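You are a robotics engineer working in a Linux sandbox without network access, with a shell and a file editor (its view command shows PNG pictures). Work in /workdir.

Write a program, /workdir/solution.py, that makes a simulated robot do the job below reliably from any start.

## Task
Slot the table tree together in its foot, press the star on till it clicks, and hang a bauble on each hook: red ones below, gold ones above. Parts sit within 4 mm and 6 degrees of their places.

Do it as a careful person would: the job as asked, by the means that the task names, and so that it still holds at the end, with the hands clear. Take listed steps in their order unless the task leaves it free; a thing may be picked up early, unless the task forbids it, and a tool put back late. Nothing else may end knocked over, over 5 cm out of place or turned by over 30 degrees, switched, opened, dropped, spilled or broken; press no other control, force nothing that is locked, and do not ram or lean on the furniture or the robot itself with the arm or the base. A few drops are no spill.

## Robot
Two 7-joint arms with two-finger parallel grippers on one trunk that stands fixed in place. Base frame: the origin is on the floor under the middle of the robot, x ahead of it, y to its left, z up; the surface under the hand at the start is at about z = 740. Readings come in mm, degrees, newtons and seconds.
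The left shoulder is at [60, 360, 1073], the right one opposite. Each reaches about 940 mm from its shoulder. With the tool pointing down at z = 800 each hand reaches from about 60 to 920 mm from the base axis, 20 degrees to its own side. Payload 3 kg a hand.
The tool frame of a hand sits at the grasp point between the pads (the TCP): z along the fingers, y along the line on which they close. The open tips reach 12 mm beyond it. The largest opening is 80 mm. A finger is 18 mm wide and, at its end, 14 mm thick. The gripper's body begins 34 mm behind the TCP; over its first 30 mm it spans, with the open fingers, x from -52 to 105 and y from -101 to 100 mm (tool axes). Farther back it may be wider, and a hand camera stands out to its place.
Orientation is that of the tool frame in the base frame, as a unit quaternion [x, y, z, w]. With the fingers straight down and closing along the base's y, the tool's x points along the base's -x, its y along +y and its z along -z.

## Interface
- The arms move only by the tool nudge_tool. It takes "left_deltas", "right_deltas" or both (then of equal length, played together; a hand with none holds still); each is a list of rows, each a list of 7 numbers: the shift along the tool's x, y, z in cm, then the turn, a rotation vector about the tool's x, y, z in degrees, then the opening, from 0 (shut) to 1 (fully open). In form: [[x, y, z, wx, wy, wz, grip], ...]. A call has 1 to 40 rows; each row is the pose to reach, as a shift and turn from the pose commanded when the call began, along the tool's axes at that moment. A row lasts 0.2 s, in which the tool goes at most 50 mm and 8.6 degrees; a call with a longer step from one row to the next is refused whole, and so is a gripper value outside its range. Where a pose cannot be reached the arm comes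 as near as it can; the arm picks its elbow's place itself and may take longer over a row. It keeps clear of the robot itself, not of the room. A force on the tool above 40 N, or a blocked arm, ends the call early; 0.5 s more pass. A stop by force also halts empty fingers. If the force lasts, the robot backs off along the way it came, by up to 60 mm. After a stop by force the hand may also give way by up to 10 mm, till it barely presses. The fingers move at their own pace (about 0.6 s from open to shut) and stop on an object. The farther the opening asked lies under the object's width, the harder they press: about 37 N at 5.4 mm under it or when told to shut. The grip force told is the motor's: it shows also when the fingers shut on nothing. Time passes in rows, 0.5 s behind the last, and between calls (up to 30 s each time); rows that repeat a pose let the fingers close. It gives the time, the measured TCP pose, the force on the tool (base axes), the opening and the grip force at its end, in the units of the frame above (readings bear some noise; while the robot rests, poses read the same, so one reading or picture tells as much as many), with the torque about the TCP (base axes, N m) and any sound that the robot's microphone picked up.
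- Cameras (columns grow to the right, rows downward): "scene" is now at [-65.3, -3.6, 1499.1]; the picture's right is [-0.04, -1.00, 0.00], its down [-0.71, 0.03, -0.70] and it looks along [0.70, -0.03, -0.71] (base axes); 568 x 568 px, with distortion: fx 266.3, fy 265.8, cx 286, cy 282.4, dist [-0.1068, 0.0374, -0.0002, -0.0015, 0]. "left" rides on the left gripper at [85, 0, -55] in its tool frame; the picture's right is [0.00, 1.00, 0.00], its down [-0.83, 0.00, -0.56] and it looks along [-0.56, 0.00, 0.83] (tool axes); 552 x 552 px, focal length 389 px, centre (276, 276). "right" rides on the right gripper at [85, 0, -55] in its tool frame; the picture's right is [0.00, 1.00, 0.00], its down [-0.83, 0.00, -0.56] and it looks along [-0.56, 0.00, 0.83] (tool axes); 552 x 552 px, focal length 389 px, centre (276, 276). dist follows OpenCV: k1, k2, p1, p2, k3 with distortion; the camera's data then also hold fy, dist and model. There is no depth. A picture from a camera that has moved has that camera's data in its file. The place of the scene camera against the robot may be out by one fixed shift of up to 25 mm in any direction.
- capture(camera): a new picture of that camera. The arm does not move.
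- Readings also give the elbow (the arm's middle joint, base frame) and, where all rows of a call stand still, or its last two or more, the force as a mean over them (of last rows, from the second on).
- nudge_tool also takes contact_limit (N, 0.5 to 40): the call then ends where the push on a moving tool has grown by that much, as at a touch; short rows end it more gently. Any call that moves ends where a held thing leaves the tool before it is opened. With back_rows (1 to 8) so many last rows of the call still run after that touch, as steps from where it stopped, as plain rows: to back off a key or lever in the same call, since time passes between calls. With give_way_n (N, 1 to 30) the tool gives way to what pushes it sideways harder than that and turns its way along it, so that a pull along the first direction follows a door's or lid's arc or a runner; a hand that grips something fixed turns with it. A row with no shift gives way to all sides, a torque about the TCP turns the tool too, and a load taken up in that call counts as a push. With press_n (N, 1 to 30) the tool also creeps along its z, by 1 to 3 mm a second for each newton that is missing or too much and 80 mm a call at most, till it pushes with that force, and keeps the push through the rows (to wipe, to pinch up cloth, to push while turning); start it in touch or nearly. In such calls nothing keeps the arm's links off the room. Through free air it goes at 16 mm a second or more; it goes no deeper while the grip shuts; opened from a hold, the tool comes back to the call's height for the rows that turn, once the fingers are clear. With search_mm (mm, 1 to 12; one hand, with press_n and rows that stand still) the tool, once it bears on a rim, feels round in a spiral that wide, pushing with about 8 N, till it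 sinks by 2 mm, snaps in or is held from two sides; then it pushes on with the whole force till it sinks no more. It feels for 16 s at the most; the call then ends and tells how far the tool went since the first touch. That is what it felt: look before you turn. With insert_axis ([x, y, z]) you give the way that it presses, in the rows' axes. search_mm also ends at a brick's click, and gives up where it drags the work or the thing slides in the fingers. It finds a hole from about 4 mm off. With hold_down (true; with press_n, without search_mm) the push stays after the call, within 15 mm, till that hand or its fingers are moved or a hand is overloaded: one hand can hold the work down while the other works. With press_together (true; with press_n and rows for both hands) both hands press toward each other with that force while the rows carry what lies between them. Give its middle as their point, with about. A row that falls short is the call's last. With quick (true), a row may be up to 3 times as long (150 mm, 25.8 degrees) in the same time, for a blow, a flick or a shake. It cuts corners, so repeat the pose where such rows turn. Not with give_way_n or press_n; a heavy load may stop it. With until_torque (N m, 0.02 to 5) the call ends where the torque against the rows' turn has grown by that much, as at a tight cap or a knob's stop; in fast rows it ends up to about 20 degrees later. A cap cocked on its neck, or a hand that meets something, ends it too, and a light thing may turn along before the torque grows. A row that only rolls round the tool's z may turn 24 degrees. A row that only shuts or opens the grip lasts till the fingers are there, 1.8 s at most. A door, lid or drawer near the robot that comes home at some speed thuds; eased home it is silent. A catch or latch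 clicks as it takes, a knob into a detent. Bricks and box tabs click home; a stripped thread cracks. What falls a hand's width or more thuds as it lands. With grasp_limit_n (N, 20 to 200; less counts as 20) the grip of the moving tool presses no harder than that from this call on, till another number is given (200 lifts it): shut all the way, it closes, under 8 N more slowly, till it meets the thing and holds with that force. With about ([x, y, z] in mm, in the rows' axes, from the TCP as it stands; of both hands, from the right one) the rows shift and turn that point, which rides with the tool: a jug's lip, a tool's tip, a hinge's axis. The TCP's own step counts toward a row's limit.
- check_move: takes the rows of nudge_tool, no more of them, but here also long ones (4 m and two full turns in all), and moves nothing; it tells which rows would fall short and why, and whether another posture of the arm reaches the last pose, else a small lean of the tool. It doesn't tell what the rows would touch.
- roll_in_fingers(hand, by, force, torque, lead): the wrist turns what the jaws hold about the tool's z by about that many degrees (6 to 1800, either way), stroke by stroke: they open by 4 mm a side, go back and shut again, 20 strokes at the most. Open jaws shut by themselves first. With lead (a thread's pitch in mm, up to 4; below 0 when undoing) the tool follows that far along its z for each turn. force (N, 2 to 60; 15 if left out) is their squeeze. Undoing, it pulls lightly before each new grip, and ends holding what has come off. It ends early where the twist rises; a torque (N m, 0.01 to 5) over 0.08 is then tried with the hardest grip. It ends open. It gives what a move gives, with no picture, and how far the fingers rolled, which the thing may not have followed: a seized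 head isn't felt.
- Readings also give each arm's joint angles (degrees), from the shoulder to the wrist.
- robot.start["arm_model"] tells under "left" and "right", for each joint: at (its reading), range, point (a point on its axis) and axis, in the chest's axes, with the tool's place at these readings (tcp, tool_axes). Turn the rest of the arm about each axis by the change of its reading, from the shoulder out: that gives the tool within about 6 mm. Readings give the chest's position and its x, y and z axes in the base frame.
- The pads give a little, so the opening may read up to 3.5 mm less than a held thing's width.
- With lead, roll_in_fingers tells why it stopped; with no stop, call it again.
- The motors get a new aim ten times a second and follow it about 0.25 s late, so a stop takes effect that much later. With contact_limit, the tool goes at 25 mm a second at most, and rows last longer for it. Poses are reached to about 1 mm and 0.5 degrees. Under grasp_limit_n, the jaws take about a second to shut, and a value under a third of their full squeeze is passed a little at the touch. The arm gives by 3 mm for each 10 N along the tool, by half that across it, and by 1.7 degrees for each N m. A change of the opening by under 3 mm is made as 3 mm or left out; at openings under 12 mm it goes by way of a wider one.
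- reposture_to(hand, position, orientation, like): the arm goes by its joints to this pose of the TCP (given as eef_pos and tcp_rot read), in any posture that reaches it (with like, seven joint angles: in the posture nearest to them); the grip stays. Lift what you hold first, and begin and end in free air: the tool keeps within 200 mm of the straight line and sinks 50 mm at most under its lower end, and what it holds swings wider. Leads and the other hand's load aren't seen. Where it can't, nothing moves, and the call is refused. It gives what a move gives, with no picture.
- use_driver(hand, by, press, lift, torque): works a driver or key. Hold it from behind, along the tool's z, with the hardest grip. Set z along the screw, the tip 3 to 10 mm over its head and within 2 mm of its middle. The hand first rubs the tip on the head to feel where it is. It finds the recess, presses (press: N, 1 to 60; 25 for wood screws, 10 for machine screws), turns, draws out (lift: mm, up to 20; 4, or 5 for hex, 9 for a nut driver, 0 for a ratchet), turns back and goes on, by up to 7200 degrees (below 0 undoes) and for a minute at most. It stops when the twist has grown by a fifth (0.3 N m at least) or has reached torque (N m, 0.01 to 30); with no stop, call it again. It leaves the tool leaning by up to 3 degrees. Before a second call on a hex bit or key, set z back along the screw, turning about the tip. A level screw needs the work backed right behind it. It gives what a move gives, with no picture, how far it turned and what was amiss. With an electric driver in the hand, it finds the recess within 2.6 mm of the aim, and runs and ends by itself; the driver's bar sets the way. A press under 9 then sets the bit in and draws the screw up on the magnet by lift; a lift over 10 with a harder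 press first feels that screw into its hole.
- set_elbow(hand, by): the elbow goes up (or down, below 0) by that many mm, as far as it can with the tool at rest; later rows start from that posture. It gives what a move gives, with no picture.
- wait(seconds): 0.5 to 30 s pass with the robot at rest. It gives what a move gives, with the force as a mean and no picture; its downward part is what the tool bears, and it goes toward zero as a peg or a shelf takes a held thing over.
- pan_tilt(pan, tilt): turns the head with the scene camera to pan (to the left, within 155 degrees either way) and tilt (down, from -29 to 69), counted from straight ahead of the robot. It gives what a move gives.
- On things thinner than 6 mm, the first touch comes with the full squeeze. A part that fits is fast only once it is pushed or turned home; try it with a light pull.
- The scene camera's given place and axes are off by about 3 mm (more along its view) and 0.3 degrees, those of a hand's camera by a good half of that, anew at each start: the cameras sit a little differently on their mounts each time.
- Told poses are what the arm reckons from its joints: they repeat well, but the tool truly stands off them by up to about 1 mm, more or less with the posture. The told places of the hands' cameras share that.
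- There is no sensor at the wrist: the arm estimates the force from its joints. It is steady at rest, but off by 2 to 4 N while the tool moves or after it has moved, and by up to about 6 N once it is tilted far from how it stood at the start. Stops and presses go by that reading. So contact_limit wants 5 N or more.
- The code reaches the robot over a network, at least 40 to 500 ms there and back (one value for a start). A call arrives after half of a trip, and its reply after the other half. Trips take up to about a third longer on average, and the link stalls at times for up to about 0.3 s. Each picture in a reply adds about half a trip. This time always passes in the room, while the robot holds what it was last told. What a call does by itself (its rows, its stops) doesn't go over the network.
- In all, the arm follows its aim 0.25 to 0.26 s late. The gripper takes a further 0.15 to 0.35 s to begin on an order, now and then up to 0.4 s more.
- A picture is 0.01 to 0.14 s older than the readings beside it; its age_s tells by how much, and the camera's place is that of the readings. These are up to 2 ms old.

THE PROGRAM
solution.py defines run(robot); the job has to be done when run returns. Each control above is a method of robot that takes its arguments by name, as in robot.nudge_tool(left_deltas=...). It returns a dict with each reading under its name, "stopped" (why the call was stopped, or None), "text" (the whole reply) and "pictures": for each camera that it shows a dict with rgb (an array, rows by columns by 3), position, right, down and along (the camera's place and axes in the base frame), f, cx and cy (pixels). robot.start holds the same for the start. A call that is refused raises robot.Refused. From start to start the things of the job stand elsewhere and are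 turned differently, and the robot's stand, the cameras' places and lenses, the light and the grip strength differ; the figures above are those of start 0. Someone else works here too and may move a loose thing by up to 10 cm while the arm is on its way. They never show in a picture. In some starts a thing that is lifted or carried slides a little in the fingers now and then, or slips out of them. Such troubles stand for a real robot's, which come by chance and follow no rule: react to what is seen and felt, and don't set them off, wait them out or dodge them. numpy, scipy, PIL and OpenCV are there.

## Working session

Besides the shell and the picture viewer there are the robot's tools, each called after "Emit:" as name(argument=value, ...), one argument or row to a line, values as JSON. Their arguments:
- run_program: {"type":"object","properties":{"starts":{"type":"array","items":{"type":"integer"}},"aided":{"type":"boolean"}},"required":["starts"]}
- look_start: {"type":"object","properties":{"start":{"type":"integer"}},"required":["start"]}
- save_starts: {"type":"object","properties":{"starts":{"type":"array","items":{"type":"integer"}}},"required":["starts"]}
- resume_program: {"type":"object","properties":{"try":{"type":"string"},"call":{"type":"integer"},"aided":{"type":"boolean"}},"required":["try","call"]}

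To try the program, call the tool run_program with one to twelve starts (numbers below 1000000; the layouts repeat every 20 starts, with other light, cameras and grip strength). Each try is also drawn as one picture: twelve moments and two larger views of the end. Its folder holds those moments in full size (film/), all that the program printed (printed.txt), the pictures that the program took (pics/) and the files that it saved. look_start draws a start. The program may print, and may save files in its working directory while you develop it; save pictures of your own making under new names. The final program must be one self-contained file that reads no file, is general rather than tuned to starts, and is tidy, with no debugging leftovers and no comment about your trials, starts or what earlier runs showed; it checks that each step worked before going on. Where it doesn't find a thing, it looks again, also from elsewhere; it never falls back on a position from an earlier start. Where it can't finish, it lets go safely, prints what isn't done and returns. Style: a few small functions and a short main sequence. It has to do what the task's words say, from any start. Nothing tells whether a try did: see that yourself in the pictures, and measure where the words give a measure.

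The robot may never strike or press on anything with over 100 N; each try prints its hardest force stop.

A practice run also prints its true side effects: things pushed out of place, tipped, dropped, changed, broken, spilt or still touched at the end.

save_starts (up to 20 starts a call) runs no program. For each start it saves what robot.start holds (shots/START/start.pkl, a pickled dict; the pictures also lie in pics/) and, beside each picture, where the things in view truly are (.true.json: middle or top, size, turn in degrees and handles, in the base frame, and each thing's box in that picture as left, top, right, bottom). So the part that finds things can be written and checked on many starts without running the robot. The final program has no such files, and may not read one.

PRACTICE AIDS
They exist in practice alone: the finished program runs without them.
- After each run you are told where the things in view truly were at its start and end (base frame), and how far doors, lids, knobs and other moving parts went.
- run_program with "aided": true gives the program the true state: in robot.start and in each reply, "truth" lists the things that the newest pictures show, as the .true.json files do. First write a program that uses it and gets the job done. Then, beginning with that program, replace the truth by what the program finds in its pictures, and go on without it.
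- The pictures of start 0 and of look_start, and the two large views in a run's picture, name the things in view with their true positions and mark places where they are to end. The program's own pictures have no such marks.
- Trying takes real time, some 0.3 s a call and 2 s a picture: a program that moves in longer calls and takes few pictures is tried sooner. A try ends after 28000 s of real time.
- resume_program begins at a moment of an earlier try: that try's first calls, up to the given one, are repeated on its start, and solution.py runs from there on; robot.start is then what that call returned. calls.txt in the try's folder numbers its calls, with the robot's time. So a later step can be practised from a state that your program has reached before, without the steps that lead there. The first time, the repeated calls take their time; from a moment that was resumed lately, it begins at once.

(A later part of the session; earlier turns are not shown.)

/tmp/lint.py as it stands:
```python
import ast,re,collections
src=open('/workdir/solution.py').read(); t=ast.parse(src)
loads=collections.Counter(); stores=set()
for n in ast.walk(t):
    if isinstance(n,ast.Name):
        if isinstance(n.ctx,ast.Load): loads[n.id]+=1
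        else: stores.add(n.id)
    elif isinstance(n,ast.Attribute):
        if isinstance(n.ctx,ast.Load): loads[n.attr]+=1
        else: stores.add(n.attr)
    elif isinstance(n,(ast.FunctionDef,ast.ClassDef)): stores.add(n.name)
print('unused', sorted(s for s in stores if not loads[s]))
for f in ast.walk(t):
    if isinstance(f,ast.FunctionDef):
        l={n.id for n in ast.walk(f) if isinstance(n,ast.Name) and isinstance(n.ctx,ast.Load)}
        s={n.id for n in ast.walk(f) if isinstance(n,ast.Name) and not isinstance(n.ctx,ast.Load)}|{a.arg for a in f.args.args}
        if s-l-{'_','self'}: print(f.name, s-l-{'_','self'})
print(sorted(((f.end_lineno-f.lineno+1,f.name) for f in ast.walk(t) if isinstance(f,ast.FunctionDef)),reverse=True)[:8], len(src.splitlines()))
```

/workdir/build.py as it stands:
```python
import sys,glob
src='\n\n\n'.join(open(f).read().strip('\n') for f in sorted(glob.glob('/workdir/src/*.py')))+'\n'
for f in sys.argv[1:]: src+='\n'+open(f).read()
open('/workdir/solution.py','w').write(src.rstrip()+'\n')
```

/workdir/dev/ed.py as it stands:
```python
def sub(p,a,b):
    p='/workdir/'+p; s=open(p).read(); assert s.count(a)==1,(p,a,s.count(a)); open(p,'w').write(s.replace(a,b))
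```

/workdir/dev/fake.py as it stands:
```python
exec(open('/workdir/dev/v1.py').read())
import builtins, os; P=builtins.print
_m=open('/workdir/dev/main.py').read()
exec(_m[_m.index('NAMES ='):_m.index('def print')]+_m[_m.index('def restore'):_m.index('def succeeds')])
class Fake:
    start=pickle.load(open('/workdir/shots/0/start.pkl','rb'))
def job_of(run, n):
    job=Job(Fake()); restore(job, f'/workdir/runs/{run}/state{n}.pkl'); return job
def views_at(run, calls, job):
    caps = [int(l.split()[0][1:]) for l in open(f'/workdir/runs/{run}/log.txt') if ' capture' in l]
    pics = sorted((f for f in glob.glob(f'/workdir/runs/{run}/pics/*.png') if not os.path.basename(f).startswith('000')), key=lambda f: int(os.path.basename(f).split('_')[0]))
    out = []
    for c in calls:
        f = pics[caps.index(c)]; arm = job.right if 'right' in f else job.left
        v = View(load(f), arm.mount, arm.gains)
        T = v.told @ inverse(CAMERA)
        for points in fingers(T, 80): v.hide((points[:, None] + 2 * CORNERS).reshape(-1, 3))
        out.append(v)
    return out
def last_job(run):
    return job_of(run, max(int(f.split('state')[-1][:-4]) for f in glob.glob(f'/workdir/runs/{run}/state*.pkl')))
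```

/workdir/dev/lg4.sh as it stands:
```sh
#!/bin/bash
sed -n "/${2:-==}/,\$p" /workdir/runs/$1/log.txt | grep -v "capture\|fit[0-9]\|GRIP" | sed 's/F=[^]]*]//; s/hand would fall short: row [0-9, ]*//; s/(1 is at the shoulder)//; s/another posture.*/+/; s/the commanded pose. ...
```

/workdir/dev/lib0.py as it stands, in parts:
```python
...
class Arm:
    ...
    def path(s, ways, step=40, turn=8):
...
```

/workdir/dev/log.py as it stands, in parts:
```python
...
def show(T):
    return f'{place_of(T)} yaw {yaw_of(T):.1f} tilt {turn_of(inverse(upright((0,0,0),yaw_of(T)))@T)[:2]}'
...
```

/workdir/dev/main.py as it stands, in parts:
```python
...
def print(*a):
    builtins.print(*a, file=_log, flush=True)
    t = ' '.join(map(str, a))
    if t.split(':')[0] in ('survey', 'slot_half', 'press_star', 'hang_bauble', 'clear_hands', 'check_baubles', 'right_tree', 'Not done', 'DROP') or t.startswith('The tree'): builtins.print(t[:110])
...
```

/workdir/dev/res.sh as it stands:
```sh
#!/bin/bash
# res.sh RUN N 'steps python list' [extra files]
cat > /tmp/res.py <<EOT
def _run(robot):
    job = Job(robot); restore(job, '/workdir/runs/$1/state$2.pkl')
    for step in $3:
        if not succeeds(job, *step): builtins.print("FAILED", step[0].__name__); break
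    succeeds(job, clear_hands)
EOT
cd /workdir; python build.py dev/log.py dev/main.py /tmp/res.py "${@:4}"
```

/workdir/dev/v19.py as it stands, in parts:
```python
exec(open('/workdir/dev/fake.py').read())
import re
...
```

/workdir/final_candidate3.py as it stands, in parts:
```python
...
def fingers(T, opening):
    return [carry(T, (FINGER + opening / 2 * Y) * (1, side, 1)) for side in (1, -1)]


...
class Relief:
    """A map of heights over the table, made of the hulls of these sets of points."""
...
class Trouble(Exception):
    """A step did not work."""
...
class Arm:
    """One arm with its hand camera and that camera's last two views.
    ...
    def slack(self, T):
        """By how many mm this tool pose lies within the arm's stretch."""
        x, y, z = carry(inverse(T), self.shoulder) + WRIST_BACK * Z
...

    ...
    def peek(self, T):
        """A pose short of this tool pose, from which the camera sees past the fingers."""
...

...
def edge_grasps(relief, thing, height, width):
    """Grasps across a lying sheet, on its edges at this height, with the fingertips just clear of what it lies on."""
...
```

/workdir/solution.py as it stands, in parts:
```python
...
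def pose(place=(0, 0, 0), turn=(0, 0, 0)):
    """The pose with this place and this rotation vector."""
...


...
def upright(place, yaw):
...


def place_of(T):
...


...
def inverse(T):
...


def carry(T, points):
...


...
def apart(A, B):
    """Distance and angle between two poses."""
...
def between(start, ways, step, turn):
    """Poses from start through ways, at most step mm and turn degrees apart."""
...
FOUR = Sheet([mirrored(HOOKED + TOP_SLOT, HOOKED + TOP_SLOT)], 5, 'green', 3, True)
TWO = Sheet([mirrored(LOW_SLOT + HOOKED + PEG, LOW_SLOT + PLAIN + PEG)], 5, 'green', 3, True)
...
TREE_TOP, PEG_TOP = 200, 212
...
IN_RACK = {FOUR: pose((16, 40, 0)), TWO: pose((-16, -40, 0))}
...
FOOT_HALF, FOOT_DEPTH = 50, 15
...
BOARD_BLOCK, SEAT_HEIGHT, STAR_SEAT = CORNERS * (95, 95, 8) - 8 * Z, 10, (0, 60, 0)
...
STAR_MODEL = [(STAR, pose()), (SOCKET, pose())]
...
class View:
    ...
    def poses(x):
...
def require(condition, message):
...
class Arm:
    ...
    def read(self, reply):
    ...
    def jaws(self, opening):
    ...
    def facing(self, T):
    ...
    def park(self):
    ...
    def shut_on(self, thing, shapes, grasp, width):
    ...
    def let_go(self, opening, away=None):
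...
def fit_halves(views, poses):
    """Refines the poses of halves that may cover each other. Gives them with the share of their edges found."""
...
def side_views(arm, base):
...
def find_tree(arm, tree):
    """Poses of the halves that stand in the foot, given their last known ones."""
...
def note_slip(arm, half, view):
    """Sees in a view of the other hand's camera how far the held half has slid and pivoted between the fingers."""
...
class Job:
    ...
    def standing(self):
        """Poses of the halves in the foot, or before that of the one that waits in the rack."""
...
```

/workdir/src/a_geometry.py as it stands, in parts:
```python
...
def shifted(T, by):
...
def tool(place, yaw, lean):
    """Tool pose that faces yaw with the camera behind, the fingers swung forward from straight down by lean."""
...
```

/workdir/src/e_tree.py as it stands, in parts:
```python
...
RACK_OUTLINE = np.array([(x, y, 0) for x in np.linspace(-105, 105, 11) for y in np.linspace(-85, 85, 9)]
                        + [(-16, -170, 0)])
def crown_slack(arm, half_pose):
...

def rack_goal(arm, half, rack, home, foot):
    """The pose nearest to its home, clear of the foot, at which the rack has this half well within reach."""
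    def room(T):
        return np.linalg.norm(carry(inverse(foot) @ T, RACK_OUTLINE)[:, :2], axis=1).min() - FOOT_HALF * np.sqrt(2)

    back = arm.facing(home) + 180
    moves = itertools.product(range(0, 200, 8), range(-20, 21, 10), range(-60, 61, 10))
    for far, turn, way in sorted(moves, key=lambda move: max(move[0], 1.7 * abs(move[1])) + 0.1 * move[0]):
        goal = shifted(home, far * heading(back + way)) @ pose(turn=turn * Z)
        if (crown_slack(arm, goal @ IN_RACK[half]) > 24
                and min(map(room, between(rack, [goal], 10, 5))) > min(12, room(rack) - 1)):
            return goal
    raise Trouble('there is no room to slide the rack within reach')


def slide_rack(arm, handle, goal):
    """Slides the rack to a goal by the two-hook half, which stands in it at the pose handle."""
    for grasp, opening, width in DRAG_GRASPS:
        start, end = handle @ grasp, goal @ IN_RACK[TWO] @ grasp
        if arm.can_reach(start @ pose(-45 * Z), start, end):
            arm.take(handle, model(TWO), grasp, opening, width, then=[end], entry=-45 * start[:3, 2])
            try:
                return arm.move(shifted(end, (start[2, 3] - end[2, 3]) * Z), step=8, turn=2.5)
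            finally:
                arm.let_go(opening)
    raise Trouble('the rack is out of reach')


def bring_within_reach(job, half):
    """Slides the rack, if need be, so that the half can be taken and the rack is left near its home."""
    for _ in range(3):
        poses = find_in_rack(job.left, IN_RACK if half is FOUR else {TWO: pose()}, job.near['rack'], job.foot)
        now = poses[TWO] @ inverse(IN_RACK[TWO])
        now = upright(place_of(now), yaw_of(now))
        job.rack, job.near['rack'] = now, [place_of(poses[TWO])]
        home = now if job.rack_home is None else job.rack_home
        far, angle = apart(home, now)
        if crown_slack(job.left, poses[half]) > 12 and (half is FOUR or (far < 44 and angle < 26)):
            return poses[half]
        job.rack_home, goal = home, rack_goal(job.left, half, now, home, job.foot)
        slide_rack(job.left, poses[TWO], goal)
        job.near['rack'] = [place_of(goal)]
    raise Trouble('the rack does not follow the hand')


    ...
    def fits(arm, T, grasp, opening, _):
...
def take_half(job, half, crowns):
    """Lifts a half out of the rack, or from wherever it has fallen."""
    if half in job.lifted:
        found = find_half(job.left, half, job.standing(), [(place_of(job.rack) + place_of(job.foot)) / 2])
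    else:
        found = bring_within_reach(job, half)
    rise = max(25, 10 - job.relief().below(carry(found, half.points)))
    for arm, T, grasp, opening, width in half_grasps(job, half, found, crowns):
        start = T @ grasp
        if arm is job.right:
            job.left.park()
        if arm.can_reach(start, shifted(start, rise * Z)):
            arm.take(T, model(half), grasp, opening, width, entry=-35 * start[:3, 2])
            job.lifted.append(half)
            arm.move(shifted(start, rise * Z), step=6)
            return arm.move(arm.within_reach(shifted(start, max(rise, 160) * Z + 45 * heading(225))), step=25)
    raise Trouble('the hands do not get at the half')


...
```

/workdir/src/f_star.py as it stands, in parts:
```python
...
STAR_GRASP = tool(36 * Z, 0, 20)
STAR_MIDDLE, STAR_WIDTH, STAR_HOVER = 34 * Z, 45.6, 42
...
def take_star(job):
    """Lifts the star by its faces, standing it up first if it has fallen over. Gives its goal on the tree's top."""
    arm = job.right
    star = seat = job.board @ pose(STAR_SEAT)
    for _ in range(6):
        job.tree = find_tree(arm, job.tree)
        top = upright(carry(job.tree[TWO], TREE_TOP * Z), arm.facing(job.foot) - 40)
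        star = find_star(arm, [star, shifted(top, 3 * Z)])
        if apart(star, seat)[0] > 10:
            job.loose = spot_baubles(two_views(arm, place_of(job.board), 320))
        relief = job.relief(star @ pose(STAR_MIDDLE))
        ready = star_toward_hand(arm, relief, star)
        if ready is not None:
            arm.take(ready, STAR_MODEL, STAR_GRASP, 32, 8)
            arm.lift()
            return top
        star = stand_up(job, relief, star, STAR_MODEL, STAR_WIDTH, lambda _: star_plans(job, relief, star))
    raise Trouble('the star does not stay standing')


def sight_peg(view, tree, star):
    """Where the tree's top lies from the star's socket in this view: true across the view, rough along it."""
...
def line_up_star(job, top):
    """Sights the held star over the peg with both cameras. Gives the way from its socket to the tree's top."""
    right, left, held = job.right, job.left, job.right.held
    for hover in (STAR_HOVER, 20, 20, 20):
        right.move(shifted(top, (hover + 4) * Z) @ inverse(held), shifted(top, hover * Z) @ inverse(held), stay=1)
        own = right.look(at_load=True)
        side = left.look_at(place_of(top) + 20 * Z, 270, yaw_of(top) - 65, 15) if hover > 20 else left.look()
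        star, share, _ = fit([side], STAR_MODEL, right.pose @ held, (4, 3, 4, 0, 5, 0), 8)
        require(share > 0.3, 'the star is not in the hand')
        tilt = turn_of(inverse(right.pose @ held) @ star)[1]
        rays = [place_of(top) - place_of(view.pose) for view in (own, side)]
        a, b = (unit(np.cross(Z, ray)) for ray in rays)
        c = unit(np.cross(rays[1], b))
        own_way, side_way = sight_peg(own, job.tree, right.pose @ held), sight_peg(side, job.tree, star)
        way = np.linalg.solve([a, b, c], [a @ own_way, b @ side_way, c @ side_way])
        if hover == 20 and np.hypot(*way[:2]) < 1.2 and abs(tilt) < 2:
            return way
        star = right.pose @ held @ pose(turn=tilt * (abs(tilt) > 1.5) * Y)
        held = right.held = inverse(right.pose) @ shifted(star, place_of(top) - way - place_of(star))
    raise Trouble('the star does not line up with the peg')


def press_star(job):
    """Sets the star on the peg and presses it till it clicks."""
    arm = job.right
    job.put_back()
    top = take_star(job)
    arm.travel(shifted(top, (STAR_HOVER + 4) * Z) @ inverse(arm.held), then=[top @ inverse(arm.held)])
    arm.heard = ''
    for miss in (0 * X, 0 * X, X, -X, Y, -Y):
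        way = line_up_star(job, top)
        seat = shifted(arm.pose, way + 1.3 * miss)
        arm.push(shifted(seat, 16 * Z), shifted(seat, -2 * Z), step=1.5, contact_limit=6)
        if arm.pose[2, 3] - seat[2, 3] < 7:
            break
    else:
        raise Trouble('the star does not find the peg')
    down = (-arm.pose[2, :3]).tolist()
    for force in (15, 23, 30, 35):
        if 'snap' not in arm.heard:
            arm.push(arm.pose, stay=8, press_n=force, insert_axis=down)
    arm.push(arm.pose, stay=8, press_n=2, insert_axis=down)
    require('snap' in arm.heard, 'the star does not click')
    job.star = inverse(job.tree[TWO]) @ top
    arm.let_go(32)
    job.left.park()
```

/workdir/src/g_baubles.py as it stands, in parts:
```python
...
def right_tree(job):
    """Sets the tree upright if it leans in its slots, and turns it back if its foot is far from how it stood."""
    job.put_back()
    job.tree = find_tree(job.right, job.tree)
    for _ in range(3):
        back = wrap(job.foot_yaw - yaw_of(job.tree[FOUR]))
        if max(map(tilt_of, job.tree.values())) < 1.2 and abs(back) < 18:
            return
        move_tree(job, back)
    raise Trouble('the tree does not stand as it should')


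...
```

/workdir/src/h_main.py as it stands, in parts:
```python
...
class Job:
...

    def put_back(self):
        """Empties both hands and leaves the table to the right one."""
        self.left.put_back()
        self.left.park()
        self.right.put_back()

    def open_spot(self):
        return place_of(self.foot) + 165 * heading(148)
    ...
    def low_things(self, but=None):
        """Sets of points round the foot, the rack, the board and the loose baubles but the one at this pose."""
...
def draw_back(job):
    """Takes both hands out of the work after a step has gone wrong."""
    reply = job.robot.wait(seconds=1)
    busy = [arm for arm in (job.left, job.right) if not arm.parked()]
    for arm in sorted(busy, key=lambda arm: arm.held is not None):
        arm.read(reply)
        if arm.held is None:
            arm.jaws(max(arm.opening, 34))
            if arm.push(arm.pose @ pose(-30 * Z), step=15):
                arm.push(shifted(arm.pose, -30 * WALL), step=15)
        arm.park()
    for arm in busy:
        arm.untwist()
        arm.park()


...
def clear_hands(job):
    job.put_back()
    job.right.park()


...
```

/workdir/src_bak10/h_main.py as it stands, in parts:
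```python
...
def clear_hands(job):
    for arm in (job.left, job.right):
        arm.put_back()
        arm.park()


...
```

```bash
cd /workdir && python - <<'E'
exec(open('/workdir/dev/ed.py').read())
sub('src/f_star.py','''    right, left, held = job.right, job.left, job.right.held
    for hover in (STAR_HOVER, 20, 20, 20):
''','''    right, left = job.right, job.left
    for hover in (STAR_HOVER, 20, 20, 20, 20):
        held = right.held
''')
sub('src/f_star.py','''        require(share > 0.3, 'the star is not in the hand')
''','''        if share < 0.4:
            note_slip(right, side)
            continue
''')
sub('src/f_star.py','''sight_peg(own, job.tree, right.pose @ held), sight_peg(side''','''sight_peg(own, job.tree, star), sight_peg(side''')
sub('src/f_star.py','''        held = right.held = inverse(right.pose)''','''        right.held = inverse(right.pose)''')
sub('src/f_star.py','''    """Sets the star on the peg and presses it till it clicks."""
    arm = job.right
    job.put_back()
''','''    """Sets the star on the peg, grips it anew if it has slid in the fingers, and presses it till it clicks."""
    arm = job.right
''')
sub('src/f_star.py','''    down = (-arm.pose[2, :3]).tolist()
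''','''    if apart(inverse(arm.held), STAR_GRASP)[0] > 8:
        star, arm.held = arm.pose @ arm.held, None
        arm.jaws(32)
        arm.shut_on(star, STAR_MODEL, STAR_GRASP, 8)
    down = (-arm.pose[2, :3]).tolist()
''')
sub('src/g_baubles.py','''    arm = job.right
    job.put_back()
    for askew''','''    arm = job.right
    for askew''')
sub('src/g_baubles.py','''    job.put_back()
    job.tree = find_tree(job.right, job.tree)''','''    job.tree = find_tree(job.right, job.tree)''')
sub('src/h_main.py','''    def put_back(self):
        """Empties both hands and leaves the table to the right one."""
        self.left.put_back()
        self.left.park()
        self.right.put_back()

''','')
sub('src/h_main.py','''    job.put_back()
    job.right.park()
''','''    for arm in (job.left, job.right):
        arm.put_back()
        arm.park()
''')
sub('src/h_main.py','''    """Takes both hands out of the work after a step has gone wrong."""''','''    """Takes both hands out of the work after a step has gone wrong. A held star or bauble goes back to its place."""''')
sub('src/h_main.py','''step=15)
        arm.park()
''','''step=15)
        elif TWO in job.tree:
            arm.put_back()
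        arm.park()
''')
E
python build.py && awk 'length>120' solution.py; python /tmp/lint.py | head -1; grep -n "put_back" src/*.py | cut -c1-80
cat > /tmp/r1.py <<'E'
_ts, _first = take_star, [1]
def take_star(job):
    if not _first: return _ts(job)
    _first.pop(); R = job.right
    R.held, R.load, R.source, R.opening = inverse(STAR_GRASP), STAR_MODEL, job.board @ pose(STAR_SEAT), 0
    return upright(carry(job.tree[TWO], TREE_TOP * Z), R.facing(job.foot) - 40)
E
dev/res.sh 104_start1018 202 '[(press_star,)]' /tmp/r1.py
```

```text
unused ['_', '__init__', 'run']
src/c_arm.py:316:    def put_back(self):
src/h_main.py:91:            arm.put_back()
src/h_main.py:125:        arm.put_back()
```

Emit:
resume_program(
  try="109_start1018",
  call=195,
)

```text
start 1018: the program ran to its end; ended at 380 s after 26 calls; force stops 0; side effects: none; picture: runs/110_start1018/film.png
truly, at the start (base frame, mm): tree foot middle [677.0, 27.0, 750.0], turned -146.0 degrees; four-hook tree half middle [910.0, 83.0, 844.0], turned -115.0 degrees; two-hook tree half middle [846.0, 136.0, 850.0], turned -115.0 degrees; hanging bauble middle [516.0, -99.0, 776.0], turned -145.0 degrees; hanging bauble middle [502.0, -182.0, 776.0], turned -145.0 degrees; hanging bauble middle [467.0, -133.0, 776.0], turned -145.0 degrees; hanging bauble middle [551.0, -147.0, 776.0], turned -145.0 degrees; hanging bauble middle [418.0, -168.0, 776.0], turned -145.0 degrees; hanging bauble middle [453.0, -217.0, 776.0], turned -145.0 degrees; tree star middle [537.0, -231.0, 785.0], turned 125.0 degrees; bauble board middle [502.0, -182.0, 751.0], turned -145.0 degrees; tree board middle [880.0, 115.0, 748.0], turned -115.0 degrees
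truly, at the end (base frame, mm): tree foot middle [677.0, 27.0, 750.0], turned -145.0 degrees; four-hook tree half middle [677.0, 26.0, 846.0], turned -145.0 degrees; two-hook tree half middle [671.0, 35.0, 852.0], turned 125.0 degrees; hanging bauble middle [516.0, -99.0, 776.0], turned -145.0 degrees; hanging bauble middle [502.0, -182.0, 776.0], turned -145.0 degrees; hanging bauble middle [467.0, -133.0, 776.0], turned -145.0 degrees; hanging bauble middle [551.0, -147.0, 776.0], turned -145.0 degrees; hanging bauble middle [418.0, -168.0, 776.0], turned -145.0 degrees; hanging bauble middle [453.0, -217.0, 776.0], turned -145.0 degrees; tree star middle [677.0, 27.0, 975.0], turned 82.0 degrees; bauble board middle [502.0, -182.0, 751.0], turned -145.0 degrees
```

```bash
cd /workdir && grep -v "capture" runs/110_start1018/log.txt | sed 's/q=\[[^]]*\]//; s/hardest press.*//' | cut -c1-170 | head -40; sed -n 1,40p src/f_star.py >/dev/null; sed -n '/^def line_up_star/,$p' src/f_star.py
```

```text
== press_star [] call 0 t 337.1
  TRUE []
  #2 GRIP right w=6.8 t=338.9 p=[677.0, 24.7, 1029.1]
  #2 t=338.9 r 4  p=[677.0, 24.7, 1029.1] F=[0.9, 1.0, 0.3] w=6.8  
  #3 t=340.3 r 3  p=[676.7, 25.4, 1024.5] F=[1.8, -0.3, 1.8] w=6.8  
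  #6 t=344.6 l 14  p=[630.6, 179.0, 1049.4] F=[0.9, 0.1, -2.3] w=79.4  
  #7 elbow left 346.9 [116, -15, -102, 125, 36, 36, -88] None
  fit1 line_up_star gold n=1 share=0.13 [673.5  25.5 984.4] yaw -8.4 tilt [-0.1 -1.1]
  fit2 note_slip gold n=1 share=0.77 [678.7  25.  966.7] yaw -8.4 tilt [-0.1 -1.2]
  slip right [ 6.5  0.  20.8] [ 0.  -0.9  0. ]
  #9 t=350.5 r 3  p=[675.9, 24.3, 1024.0] F=[2.3, 0.2, -2.2] w=6.8  
  fit3 line_up_star gold n=1 share=0.80 [677.   24.1 966.2] yaw -8.0 tilt [0.  0.1]
  fit4 sight_peg green n=1 share=0.97 [676.2  26.6 746.1] yaw 124.8 tilt [-0.2 -0. ]
  fit5 sight_peg gold n=1 share=1.00 [677.   24.5 963.9] yaw -8.0 tilt [0.  0.1]
  fit6 sight_peg green n=1 share=1.00 [677.4  26.6 746.3] yaw -145.2 tilt [0.  0.2]
  fit7 sight_peg gold n=1 share=1.00 [676.8  23.7 965.8] yaw -8.0 tilt [0.  0.1]
  #12 t=352.9 r 3  p=[676.3, 25.8, 1024.7] F=[-0.5, 0.8, 2.1] w=6.8  
  fit8 line_up_star gold n=1 share=0.80 [677.7  25.  966.9] yaw -7.9 tilt [-0.1 -0.2]
  fit9 sight_peg green n=1 share=0.94 [676.4  26.8 745.8] yaw 124.8 tilt [-0.2 -0. ]
  fit10 sight_peg gold n=1 share=1.00 [677.9  25.8 964.6] yaw -7.9 tilt [-0.1 -0.2]
  fit11 sight_peg green n=1 share=1.00 [677.4  26.6 746.3] yaw -145.2 tilt [0.  0.2]
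  fit12 sight_peg gold n=1 share=1.00 [677.6  24.8 966.5] yaw -7.9 tilt [-0.1 -0.2]
  #15 t=358.2 r 16 {'contact_limit': 6} p=[676.3, 27.2, 1005.5] F=[2.7, 0.5, 1.6] w=6.8  stopped in row 16 (right hand): the force on the tool changed by as much as was a
  #16 t=360.1 r 4  p=[676.2, 25.9, 1005.8] F=[1.7, 0.0, -1.2] w=31.9  
  #17 t=362.1 r 6 {'contact_limit': 10} p=[677.1, 26.0, 983.6] F=[2.2, -0.6, 0.2] w=31.9  
  #18 GRIP right w=7.9 t=364.1 p=[677.1, 26.0, 983.8]
  #18 t=364.1 r 4  p=[677.1, 26.0, 983.8] F=[2.2, -0.5, 0.4] w=7.9  
  #19 t=366.6 r 9 {'press_n': 15, 'insert_axis': [0.3473996918286599, 0.0015958515858025303, 0.9377157924313043]} p=[676.9, 26.9, 982.4] F=[1.4, -0.9, 13.5] w=7.9  heard:
  #20 t=369.2 r 9 {'press_n': 2, 'insert_axis': [0.3473996918286599, 0.0015958515858025303, 0.9377157924313043]} p=[677.0, 26.7, 982.5] F=[1.3, 0.4, 2.2] w=7.9  
  #21 t=371.2 r 4  p=[677.1, 26.5, 980.5] F=[-0.6, 0.4, 1.3] w=31.9  
  #22 t=372.6 r 3  p=[661.5, 28.3, 1022.9] F=[1.4, 1.0, -0.9] w=31.9  
  #24 t=376.3 l 13  p=[369.7, 429.7, 1050.6] F=[-0.6, 0.2, -0.3] w=79.4  
== clear_hands [] call 24 t 376.3
  TRUE []
  #26 t=380.2 r 14  p=[369.4, -309.1, 1049.9] F=[0.1, 0.7, 0.2] w=31.9  
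def line_up_star(job, top):
    """Sights the held star over the peg with both cameras. Gives the way from its socket to the tree's top."""
    right, left = job.right, job.left
    for hover in (STAR_HOVER, 20, 20, 20, 20):
        held = right.held
        right.move(shifted(top, (hover + 4) * Z) @ inverse(held), shifted(top, hover * Z) @ inverse(held), stay=1)
        own = right.look(at_load=True)
        side = left.look_at(place_of(top) + 20 * Z, 270, yaw_of(top) - 65, 15) if hover > 20 else left.look()
        star, share, _ = fit([side], STAR_MODEL, right.pose @ held, (4, 3, 4, 0, 5, 0), 8)
        if share < 0.4:
            note_slip(right, side)
            continue
        tilt = turn_of(inverse(right.pose @ held) @ star)[1]
        rays = [place_of(top) - place_of(view.pose) for view in (own, side)]
        a, b = (unit(np.cross(Z, ray)) for ray in rays)
        c = unit(np.cross(rays[1], b))
        own_way, side_way = sight_peg(own, job.tree, star), sight_peg(side, job.tree, star)
        way = np.linalg.solve([a, b, c], [a @ own_way, b @ side_way, c @ side_way])
        if hover == 20 and np.hypot(*way[:2]) < 1.2 and abs(tilt) < 2:
            return way
        star = right.pose @ held @ pose(turn=tilt * (abs(tilt) > 1.5) * Y)
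        right.held = inverse(right.pose) @ shifted(star, place_of(top) - way - place_of(star))
    raise Trouble('the star does not line up with the peg')


def press_star(job):
    """Sets the star on the peg, grips it anew if it has slid in the fingers, and presses it till it clicks."""
    arm = job.right
    top = take_star(job)
    arm.travel(shifted(top, (STAR_HOVER + 4) * Z) @ inverse(arm.held), then=[top @ inverse(arm.held)])
    arm.heard = ''
    for miss in (0 * X, 0 * X, X, -X, Y, -Y):
        way = line_up_star(job, top)
        seat = shifted(arm.pose, way + 1.3 * miss)
        arm.push(shifted(seat, 16 * Z), shifted(seat, -2 * Z), step=1.5, contact_limit=6)
        if arm.pose[2, 3] - seat[2, 3] < 7:
            break
    else:
        raise Trouble('the star does not find the peg')
    if apart(inverse(arm.held), STAR_GRASP)[0] > 8:
        star, arm.held = arm.pose @ arm.held, None
        arm.jaws(32)
        arm.shut_on(star, STAR_MODEL, STAR_GRASP, 8)
    down = (-arm.pose[2, :3]).tolist()
    for force in (15, 23, 30, 35):
        if 'snap' not in arm.heard:
            arm.push(arm.pose, stay=8, press_n=force, insert_axis=down)
    arm.push(arm.pose, stay=8, press_n=2, insert_axis=down)
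    require('snap' in arm.heard, 'the star does not click')
    job.star = inverse(job.tree[TWO]) @ top
    arm.let_go(32)
    job.left.park()
```

```bash
cd /workdir && cat > dev/slide.py <<'E'
import os, sys
_rng = np.random.default_rng(int.from_bytes(os.urandom(4), 'little'))
_shut, _done = Arm.shut_on, {}
def shut_on(self, thing, shapes, grasp, width):
    who = sys._getframe(2).f_code.co_name
    _done[who] = _done.get(who, 0) + 1
    if who == 'take_star' and _done[who] <= 2: up, turn = _rng.uniform(5, 21), _rng.uniform(-18, 18)
    elif who == 'take_bauble' and _done[who] <= 6: up, turn = _rng.uniform(2, 7), _rng.uniform(-15, 15)
    else: return _shut(self, thing, shapes, grasp, width)
    _shut(self, thing, shapes, shifted(grasp, up * Z) @ pose(turn=turn * Y), width)
    self.held = inverse(grasp)
    print(f'  SLIDE {who} call {self.robot.n} {up:.1f} {turn:.0f}')
Arm.shut_on = shut_on
def _once(f, n):
    c = [0]
    def g(*a):
        r = f(*a); c[0] += 1
        if c[0] == n: raise Trouble('forced')
        return r
    return g
line_up_star = _once(line_up_star, 1); bring_to_hook = _once(bring_to_hook, _rng.integers(1, 7))
E
python build.py dev/log.py dev/main.py dev/slide.py
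```

```text
(no output)
```

Emit:
run_program(
  starts=[600,604,608,611,615,618],
  aided=true,
)

```text
start 600: the program ran to its end; ended at 1344 s after 825 calls; force stops 0; side effects: none; picture: runs/111_start600/film.png
truly, at the start (base frame, mm): tree foot middle [730.0, -47.0, 750.0], turned -164.0 degrees; four-hook tree half middle [837.0, 201.0, 844.0], turned -131.0 degrees; two-hook tree half middle [791.0, 270.0, 850.0], turned -131.0 degrees; hanging bauble middle [489.0, -111.0, 776.0], turned -122.0 degrees; hanging bauble middle [508.0, -194.0, 776.0], turned -122.0 degrees; hanging bauble middle [457.0, -162.0, 776.0], turned -122.0 degrees; hanging bauble middle [540.0, -143.0, 776.0], turned -122.0 degrees; hanging bauble middle [426.0, -213.0, 776.0], turned -122.0 degrees; hanging bauble middle [477.0, -245.0, 776.0], turned -122.0 degrees; tree star middle [559.0, -226.0, 785.0], turned 148.0 degrees; tree board middle [818.0, 240.0, 748.0], turned -131.0 degrees; bauble board middle [508.0, -194.0, 751.0], turned -122.0 degrees
truly, at the end (base frame, mm): tree foot middle [716.0, -33.0, 750.0], turned -161.0 degrees; four-hook tree half middle [716.0, -33.0, 846.0], turned -161.0 degrees; two-hook tree half middle [713.0, -23.0, 852.0], turned 108.0 degrees; hanging bauble middle [644.0, -57.0, 795.0], turned 19.0 degrees; hanging bauble middle [693.0, 37.0, 795.0], turned -74.0 degrees; hanging bauble middle [696.0, 27.0, 855.0], turned 109.0 degrees; hanging bauble middle [658.0, -53.0, 855.0], turned -161.0 degrees; hanging bauble middle [787.0, -9.0, 795.0], turned 19.0 degrees; hanging bauble middle [777.0, -13.0, 855.0], turned 19.0 degrees; tree star middle [716.0, -33.0, 975.0], turned 78.0 degrees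; bauble board middle [508.0, -195.0, 751.0], turned -122.0 degrees
press_star: forced
press_star: something is in the way of the hand
hang_bauble: forced
hang_bauble: the bauble does not show in the hand
hang_bauble: the part has slipped from the right hand
The tree is done.

start 604: the program ran to its end; ended at 1140 s after 755 calls; force stops 0; side effects: none; picture: runs/111_start604/film.png
truly, at the start (base frame, mm): tree foot middle [722.0, 8.0, 750.0], turned -146.0 degrees; four-hook tree half middle [858.0, 118.0, 844.0], turned -167.0 degrees; two-hook tree half middle [861.0, 201.0, 850.0], turned -167.0 degrees; hanging bauble middle [605.0, -95.0, 776.0], turned -154.0 degrees; hanging bauble middle [577.0, -175.0, 776.0], turned -154.0 degrees; hanging bauble middle [551.0, -121.0, 776.0], turned -154.0 degrees; hanging bauble middle [631.0, -149.0, 776.0], turned -154.0 degrees; hanging bauble middle [497.0, -147.0, 776.0], turned -154.0 degrees; hanging bauble middle [523.0, -201.0, 776.0], turned -154.0 degrees; tree star middle [604.0, -229.0, 785.0], turned 116.0 degrees; bauble board middle [577.0, -175.0, 751.0], turned -154.0 degrees
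truly, at the end (base frame, mm): tree foot middle [723.0, 2.0, 750.0], turned -145.0 degrees; four-hook tree half middle [723.0, 2.0, 846.0], turned -145.0 degrees; two-hook tree half middle [717.0, 11.0, 852.0], turned 125.0 degrees; hanging bauble middle [661.0, -42.0, 795.0], turned -143.0 degrees; hanging bauble middle [678.0, 66.0, 795.0], turned 125.0 degrees; hanging bauble middle [688.0, 52.0, 855.0], turned 125.0 degrees; hanging bauble middle [670.0, -35.0, 855.0], turned -146.0 degrees; hanging bauble middle [786.0, 47.0, 795.0], turned 36.0 degrees; hanging bauble middle [773.0, 38.0, 855.0], turned 35.0 degrees; tree star middle [723.0, 2.0, 975.0], turned 80.0 degrees; bauble board middle [576.0, -173.0, 751.0], turned -154.0 degrees
press_star: forced
hang_bauble: forced
hang_bauble: the right hand fell short by 22 mm, 12 degrees
The tree is done.

start 608: the program ran to its end; ended at 1185 s after 768 calls; force stops 0; side effects: none; picture: runs/111_start608/film.png
truly, at the start (base frame, mm): tree foot middle [713.0, -29.0, 750.0], turned -129.0 degrees; four-hook tree half middle [886.0, 94.0, 844.0], turned -146.0 degrees; two-hook tree half middle [859.0, 172.0, 850.0], turned -146.0 degrees; hanging bauble middle [422.0, -13.0, 776.0], turned -133.0 degrees; hanging bauble middle [426.0, -98.0, 776.0], turned -133.0 degrees; hanging bauble middle [382.0, -57.0, 776.0], turned -133.0 degrees; hanging bauble middle [466.0, -54.0, 776.0], turned -133.0 degrees; hanging bauble middle [341.0, -101.0, 776.0], turned -133.0 degrees; hanging bauble middle [385.0, -142.0, 776.0], turned -133.0 degrees; tree star middle [470.0, -138.0, 785.0], turned 137.0 degrees; bauble board middle [426.0, -98.0, 751.0], turned -133.0 degrees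; tree board middle [877.0, 136.0, 748.0], turned -146.0 degrees
truly, at the end (base frame, mm): tree foot middle [714.0, -27.0, 750.0], turned -143.0 degrees; four-hook tree half middle [714.0, -28.0, 846.0], turned -142.0 degrees; two-hook tree half middle [707.0, -19.0, 852.0], turned 127.0 degrees; hanging bauble middle [652.0, -76.0, 795.0], turned -143.0 degrees; hanging bauble middle [667.0, 35.0, 795.0], turned 127.0 degrees; hanging bauble middle [762.0, 10.0, 855.0], turned 39.0 degrees; hanging bauble middle [664.0, -66.0, 855.0], turned -142.0 degrees; hanging bauble middle [776.0, 21.0, 795.0], turned 38.0 degrees; hanging bauble middle [677.0, 23.0, 855.0], turned -53.0 degrees; tree star middle [714.0, -28.0, 975.0], turned 62.0 degrees; bauble board middle [424.0, -97.0, 751.0], turned -133.0 degrees
press_star: forced
hang_bauble: something is in the way of the hand
hang_bauble: something is in the way of the hand
hang_bauble: forced
The tree is done.

start 611: the program ran to its end; ended at 1113 s after 639 calls; force stops 0; side effects: none; picture: runs/111_start611/film.png
truly, at the start (base frame, mm): tree foot middle [728.0, -4.0, 750.0], turned -158.0 degrees; four-hook tree half middle [944.0, 93.0, 844.0], turned -105.0 degrees; two-hook tree half middle [872.0, 134.0, 850.0], turned -105.0 degrees; hanging bauble middle [528.0, -88.0, 776.0], turned -134.0 degrees; hanging bauble middle [530.0, -173.0, 776.0], turned -134.0 degrees; hanging bauble middle [487.0, -131.0, 776.0], turned -134.0 degrees; hanging bauble middle [572.0, -129.0, 776.0], turned -134.0 degrees; hanging bauble middle [446.0, -175.0, 776.0], turned -134.0 degrees; hanging bauble middle [489.0, -216.0, 776.0], turned -134.0 degrees; tree star middle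 [574.0, -214.0, 785.0], turned 136.0 degrees; bauble board middle [530.0, -173.0, 751.0], turned -134.0 degrees; tree board middle [909.0, 119.0, 748.0], turned -105.0 degrees
truly, at the end (base frame, mm): tree foot middle [726.0, -2.0, 750.0], turned -157.0 degrees; four-hook tree half middle [726.0, -3.0, 846.0], turned -157.0 degrees; two-hook tree half middle [722.0, 7.0, 852.0], turned 113.0 degrees; hanging bauble middle [658.0, -33.0, 795.0], turned -157.0 degrees; hanging bauble middle [697.0, 67.0, 795.0], turned 113.0 degrees; hanging bauble middle [703.0, 52.0, 855.0], turned 113.0 degrees; hanging bauble middle [669.0, -28.0, 855.0], turned -154.0 degrees; hanging bauble middle [798.0, 29.0, 795.0], turned 24.0 degrees; hanging bauble middle [782.0, 22.0, 855.0], turned 23.0 degrees; tree star middle [726.0, -3.0, 975.0], turned 79.0 degrees; bauble board middle [531.0, -173.0, 751.0], turned -134.0 degrees
press_star: forced
hang_bauble: forced
The tree is done.

start 615: the program ran to its end; ended at 525 s after 237 calls; force stops 0; side effects: none; picture: runs/111_start615/film.png
truly, at the start (base frame, mm): tree foot middle [741.0, 5.0, 750.0], turned -133.0 degrees; four-hook tree half middle [865.0, 197.0, 844.0], turned -105.0 degrees; two-hook tree half middle [793.0, 238.0, 850.0], turned -105.0 degrees; hanging bauble middle [565.0, -89.0, 776.0], turned -172.0 degrees; hanging bauble middle [514.0, -157.0, 776.0], turned -172.0 degrees; hanging bauble middle [506.0, -98.0, 776.0], turned -172.0 degrees; hanging bauble middle [574.0, -148.0, 776.0], turned -172.0 degrees; hanging bauble middle [446.0, -107.0, 776.0], turned -172.0 degrees; hanging bauble middle [455.0, -166.0, 776.0], turned -172.0 degrees; tree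 star middle [523.0, -217.0, 785.0], turned 98.0 degrees; bauble board middle [514.0, -157.0, 751.0], turned -172.0 degrees; tree board middle [831.0, 223.0, 748.0], turned -105.0 degrees
truly, at the end (base frame, mm): tree foot middle [741.0, 5.0, 750.0], turned -133.0 degrees; four-hook tree half middle [946.0, 152.0, 752.0], turned -111.0 degrees; two-hook tree half middle [789.0, 258.0, 850.0], turned -115.0 degrees; hanging bauble middle [565.0, -89.0, 776.0], turned -172.0 degrees; hanging bauble middle [514.0, -157.0, 776.0], turned -172.0 degrees; hanging bauble middle [506.0, -98.0, 776.0], turned -172.0 degrees; hanging bauble middle [574.0, -148.0, 776.0], turned -172.0 degrees; hanging bauble middle [446.0, -107.0, 776.0], turned -172.0 degrees; hanging bauble middle [455.0, -166.0, 776.0], turned -172.0 degrees; tree star middle [523.0, -217.0, 785.0], turned 98.0 degrees; bauble board middle [514.0, -157.0, 751.0], turned -172.0 degrees
slot_half: the part has slipped from the left hand
slot_half: the hands do not get at the half
slot_half: the hands do not get at the half
slot_half: the hands do not get at the half
slot_half: the hands do not get at the half
slot_half: the hands do not get at the half
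slot_half: the hands do not get at the half
slot_half: the hands do not get at the half
Not done: stand the four-hook half in the foot, slot the two-hook half in, press the star on, hang a red baubl

start 618: the program ran to its end; ended at 1215 s after 743 calls; force stops 0; side effects: none; picture: runs/111_start618/film.png
truly, at the start (base frame, mm): tree foot middle [677.0, 27.0, 750.0], turned -146.0 degrees; four-hook tree half middle [910.0, 83.0, 844.0], turned -115.0 degrees; two-hook tree half middle [846.0, 136.0, 850.0], turned -115.0 degrees; hanging bauble middle [516.0, -99.0, 776.0], turned -145.0 degrees; hanging bauble middle [502.0, -182.0, 776.0], turned -145.0 degrees; hanging bauble middle [467.0, -133.0, 776.0], turned -145.0 degrees; hanging bauble middle [551.0, -147.0, 776.0], turned -145.0 degrees; hanging bauble middle [418.0, -168.0, 776.0], turned -145.0 degrees; hanging bauble middle [453.0, -217.0, 776.0], turned -145.0 degrees; tree star middle [537.0, -231.0, 785.0], turned 125.0 degrees; bauble board middle [502.0, -182.0, 751.0], turned -145.0 degrees
truly, at the end (base frame, mm): tree foot middle [676.0, 27.0, 750.0], turned -147.0 degrees; four-hook tree half middle [676.0, 26.0, 846.0], turned -146.0 degrees; two-hook tree half middle [670.0, 35.0, 852.0], turned 123.0 degrees; hanging bauble middle [612.0, -17.0, 795.0], turned -143.0 degrees; hanging bauble middle [635.0, 90.0, 795.0], turned 123.0 degrees; hanging bauble middle [625.0, -7.0, 855.0], turned 34.0 degrees; hanging bauble middle [641.0, 80.0, 855.0], turned 123.0 degrees; hanging bauble middle [738.0, 68.0, 795.0], turned 34.0 degrees; hanging bauble middle [730.0, 63.0, 855.0], turned 34.0 degrees; tree star middle [676.0, 26.0, 975.0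], turned 80.0 degrees; bauble board middle [502.0, -182.0, 751.0], turned -145.0 degrees
press_star: forced
hang_bauble: forced
The tree is done.
```

```bash
cd /workdir && cp -r src src_bak13; grep -n "held thing left\|spot_anyhow\|GRIP" runs/111_start615/log.txt | sed 's/F=[^]]*]//; s/q=\[[^]]*\]//' | cut -c1-130 | head -8; python - <<'E'
import glob,os,cv2,numpy as np
pics=sorted((f for f in glob.glob('/workdir/runs/111_start615/pics/*.png')),key=lambda f:int(os.path.basename(f).split('_')[0]))
cv2.imwrite('/tmp/m.png',cv2.resize(np.hstack([cv2.imread(f)[::-1,::-1] for f in pics[-3:]]),None,fx=0.75,fy=0.75))
E
```

```text
53:  #56 GRIP left w=43.4 t=91.6 p=[790.4, 251.6, 796.2]
76:  #76 GRIP left w=5.0 t=128.1 p=[845.0, 187.8, 919.0]
79:  #78 t=131.3 l 6  p=[824.9, 170.2, 1021.7]  w=0.0  stopped in row 4 (left hand): the held thing left the tool; the commanded p
92:  spot_anyhow 0.62 [852.8 187.4 763.3] yaw -110.5 tilt [-95.6  -0. ]
99:  spot_anyhow 0.62 [852.9 187.2 763.2] yaw -110.5 tilt [-95.6  -0. ]
112:  spot_anyhow 0.57 [848.3 188.  767.7] yaw -110.5 tilt [-96.   -0.1]
119:  spot_anyhow 0.63 [853.3 187.  762.9] yaw 69.5 tilt [95.6  0. ]
132:  spot_anyhow 0.61 [848.8 187.4 766.9] yaw 69.7 tilt [95.8  0. ]
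```

View /tmp/m.png

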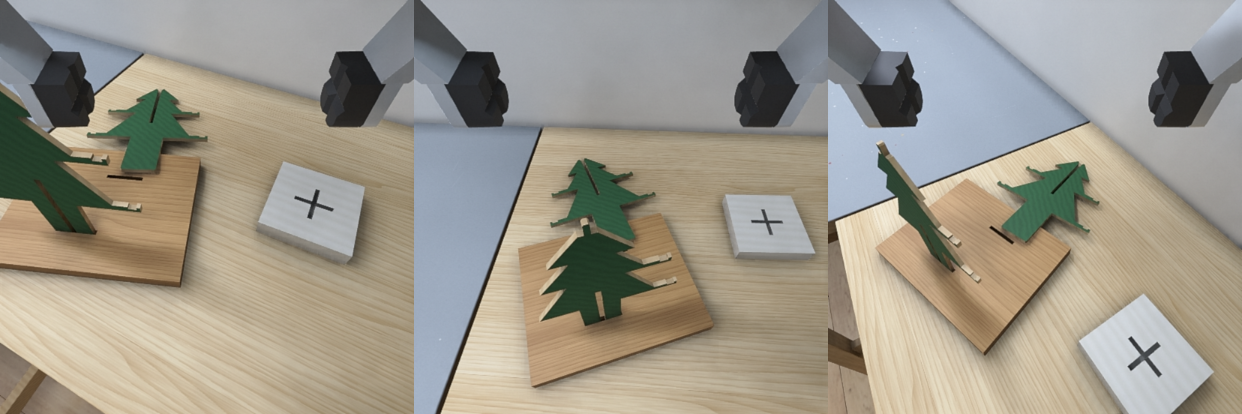

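```bash
cd /workdir && grep "fit_halves" runs/111_start615/log.txt | tail -1 | cut -c1-150; ls runs/111_start615/*.pkl; cat > /tmp/h.py <<'E'
exec(open('/workdir/dev/fake.py').read())
job=last_job('111_start615'); L=job.left
found=upright((852.8,187.4,763.3),-110.5)@pose(turn=-95.6*X)
relief=job.relief(); P('rack',show(job.rack),'home',show(job.rack_home))
def scan(relief,found,label):
  for z in (8,14,22,30,48):
    ok=[]
    for g in edge_grasps(relief,found@pose(z*Z),0,44):
        T=found@pose(z*Z)@g
        if L.slack(T)>8: ok.append(f'{np.degrees(np.arccos(-T[2,2])):.0f}:s{L.slack(T):.0f}/r{relief.room(T,62):.0f}/p{relief.room(L.peek(T),62):.0f}')
    P(label,z,ok[::2])
scan(relief,found,'now')
scan(Relief(job.low_things()),found,'no two')
flat=upright((852.8,187.4,742.5),-110.5)@pose(turn=-90*X)
scan(Relief(job.low_things()[:1]),flat,'flat')
# fingertip press
for p in ((0,12),(14,12),(-14,12),(14,40),(-14,40),(45,78),(-45,78)):
    c=carry(found,np.array([p[0],0,p[1]]))+2.5*Z; ok=[]
    for yaw,lean,roll in itertools.product(range(-60,91,15),range(0,76,15),(0,90)):
        T=tool(c,yaw,lean)@pose(-12*Z,roll*Z); T=shifted(T,(c[2]-np.vstack(fingers(T,0))[:,2].min())*Z)
        if L.fits(relief,T,0): ok.append((yaw,lean,roll))
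    P(p,c.round(),len(ok),ok[:8])
E
python /tmp/h.py | cut -c1-230
```

```text
  fit_halves 0.65 two [794.  267.5 744.2] yaw -115.5 tilt [ 0.1 -0.1]
runs/111_start615/state0.pkl
runs/111_start615/state225.pkl
runs/111_start615/state40.pkl
rack [823.3 235.7 744.6] yaw -115.4 tilt [0. 0.] home [830.6 222.6 744.8] yaw -105.3 tilt [0. 0.]
now 8 ['9:s12/r1/p60', '14:s26/r-93/p-51', '19:s39/r-98/p-83', '24:s50/r-109/p-108', '29:s59/r-117/p-116', '34:s66/r-113/p-122', '39:s71/r-121/p-122']
now 14 ['14:s20/r-96/p-30', '19:s33/r-104/p-66', '24:s44/r-109/p-91', '29:s53/r-117/p-116', '34:s61/r-113/p-122', '39:s66/r-121/p-128']
now 22 ['14:s13/r-96/p31', '19:s25/r-104/p-42', '24:s37/r-113/p-78', '29:s46/r-122/p-96', '34:s53/r-104/p-113', '39:s58/r-112/p-128']
now 30 ['19:s18/r-108/p-19', '24:s29/r-117/p-61', '29:s38/r-127/p-87', '34:s45/r-87/p-110', '39:s50/r-106/p-125']
now 48 ['24:s12/r-92/p19', '29:s21/r-111/p-59', '34:s28/r-66/p-86']
no two 8 ['9:s12/r1/p60', '14:s26/r1/p59', '19:s39/r0/p57', '24:s50/r1/p55', '29:s59/r1/p53', '34:s66/r1/p50', '39:s71/r1/p47']
no two 14 ['14:s20/r1/p59', '19:s33/r1/p57', '24:s44/r0/p55', '29:s53/r0/p53', '34:s61/r0/p50', '39:s66/r0/p47']
no two 22 ['14:s13/r1/p59', '19:s25/r1/p57', '24:s37/r1/p55', '29:s46/r1/p53', '34:s53/r1/p50', '39:s58/r0/p47']
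no two 30 ['19:s18/r1/p57', '24:s29/r1/p55', '29:s38/r1/p53', '34:s45/r1/p50', '39:s50/r1/p47']
no two 48 ['24:s12/r1/p55', '29:s21/r1/p53', '34:s28/r1/p50']
flat 8 ['10:s11/r0/p60', '15:s25/r0/p58', '20:s37/r0/p57', '25:s47/r0/p55', '30:s56/r0/p52', '35:s62/r-8/p41', '40:s66/r0/p46', '45:s68/r0/p43']
flat 14 ['15:s19/r0/p58', '20:s31/r0/p57', '25:s41/r0/p55', '30:s50/r0/p52', '35:s56/r-8/p41', '40:s61/r0/p46', '45:s63/r0/p43']
flat 22 ['15:s11/r0/p58', '20:s23/r0/p57', '25:s34/r0/p55', '30:s42/r0/p52', '35:s49/r-8/p41', '40:s53/r0/p46', '45:s55/r0/p43']
flat 30 ['20:s16/r0/p57', '25:s26/r0/p55', '30:s35/r0/p52', '35:s41/r-8/p41', '40:s46/r0/p46', '45:s48/r0/p43']
flat 48 ['25:s9/r0/p55', '30:s18/r0/p52', '35:s24/r-8/p41', '40:s29/r0/p46', '45:s31/r0/p43']
(0, 12) [864. 183. 765.] 0 []
(14, 12) [859. 170. 765.] 0 []
(-14, 12) [869. 196. 765.] 0 []
(14, 40) [885. 160. 762.] 0 []
(-14, 40) [895. 187. 762.] 0 []
(45, 78) [910. 118. 758.] 0 []
(-45, 78) [941. 202. 758.] 0 []
```

```bash
cd /workdir && python - <<'E'
exec(open('/workdir/dev/ed.py').read())
sub('src/e_tree.py','''def rack_goal(arm, half, rack, home, foot):
    """The pose nearest to its home, clear of the foot, at which the rack has this half well within reach."""
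    def room(T):
        return np.linalg.norm(carry(inverse(foot) @ T, RACK_OUTLINE)[:, :2], axis=1).min() - FOOT_HALF * np.sqrt(2)

    back = arm.facing(home) + 180
''','''def rack_goal(job, half, home, slack):
    """The pose nearest to home, clear of the foot, at which the rack has this half within reach with so much slack."""
    def room(T):
        return np.linalg.norm(carry(inverse(job.foot) @ T, RACK_OUTLINE)[:, :2], axis=1).min() - FOOT_HALF * np.sqrt(2)

    back = job.left.facing(home) + 180
''')
sub('src/e_tree.py','''        if (crown_slack(arm, goal @ IN_RACK[half]) > 24
                and min(map(room, between(rack, [goal], 10, 5))) > min(12, room(rack) - 1)):''','''        if (crown_slack(job.left, goal @ IN_RACK[half]) > slack
                and min(map(room, between(job.rack, [goal], 10, 5))) > min(12, room(job.rack) - 1)):''')
sub('src/e_tree.py','''def slide_rack(arm, handle, goal):
    """Slides the rack to a goal by the two-hook half, which stands in it at the pose handle."""
''','''def slide_rack(job, handle, goal):
    """Slides the rack to a goal by the two-hook half, which stands in it at the pose handle."""
    arm = job.left
    if job.rack_home is None:
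        job.rack_home = job.rack
''')
sub('src/e_tree.py','''            finally:
                arm.let_go(opening)
    raise Trouble('the rack is out''','''            finally:
                job.rack, job.near['rack'] = goal, [place_of(goal)]
                arm.let_go(opening)
    raise Trouble('the rack is out''')
sub('src/e_tree.py','''        job.rack_home, goal = home, rack_goal(job.left, half, now, home, job.foot)
        slide_rack(job.left, poses[TWO], goal)
        job.near['rack'] = [place_of(goal)]
    raise Trouble('the rack does not follow the hand')
''','''        slide_rack(job, poses[TWO], rack_goal(job, half, home, 24))
    raise Trouble('the rack does not follow the hand')


def draw_rack(job):
    """Slides the rack well toward the robot, to get at a half that has fallen behind the one that stands in it."""
    goal = rack_goal(job, FOUR, job.rack, 100)
    if apart(goal, job.rack)[0] > 20:
        slide_rack(job, fit_halves(side_views(job.left, job.rack), job.standing())[0][TWO], goal)
''')
sub('src/e_tree.py','''    raise Trouble('the hands do not get at the half')''','''    if half is FOUR and half in job.lifted:
        draw_rack(job)
    raise Trouble('the hands do not get at the half')''')
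E
python build.py && awk 'length>120' solution.py; dev/res.sh 111_start615 225 '[(slot_half, FOUR), (slot_half, TWO)]'
```

```text
(no output)
```

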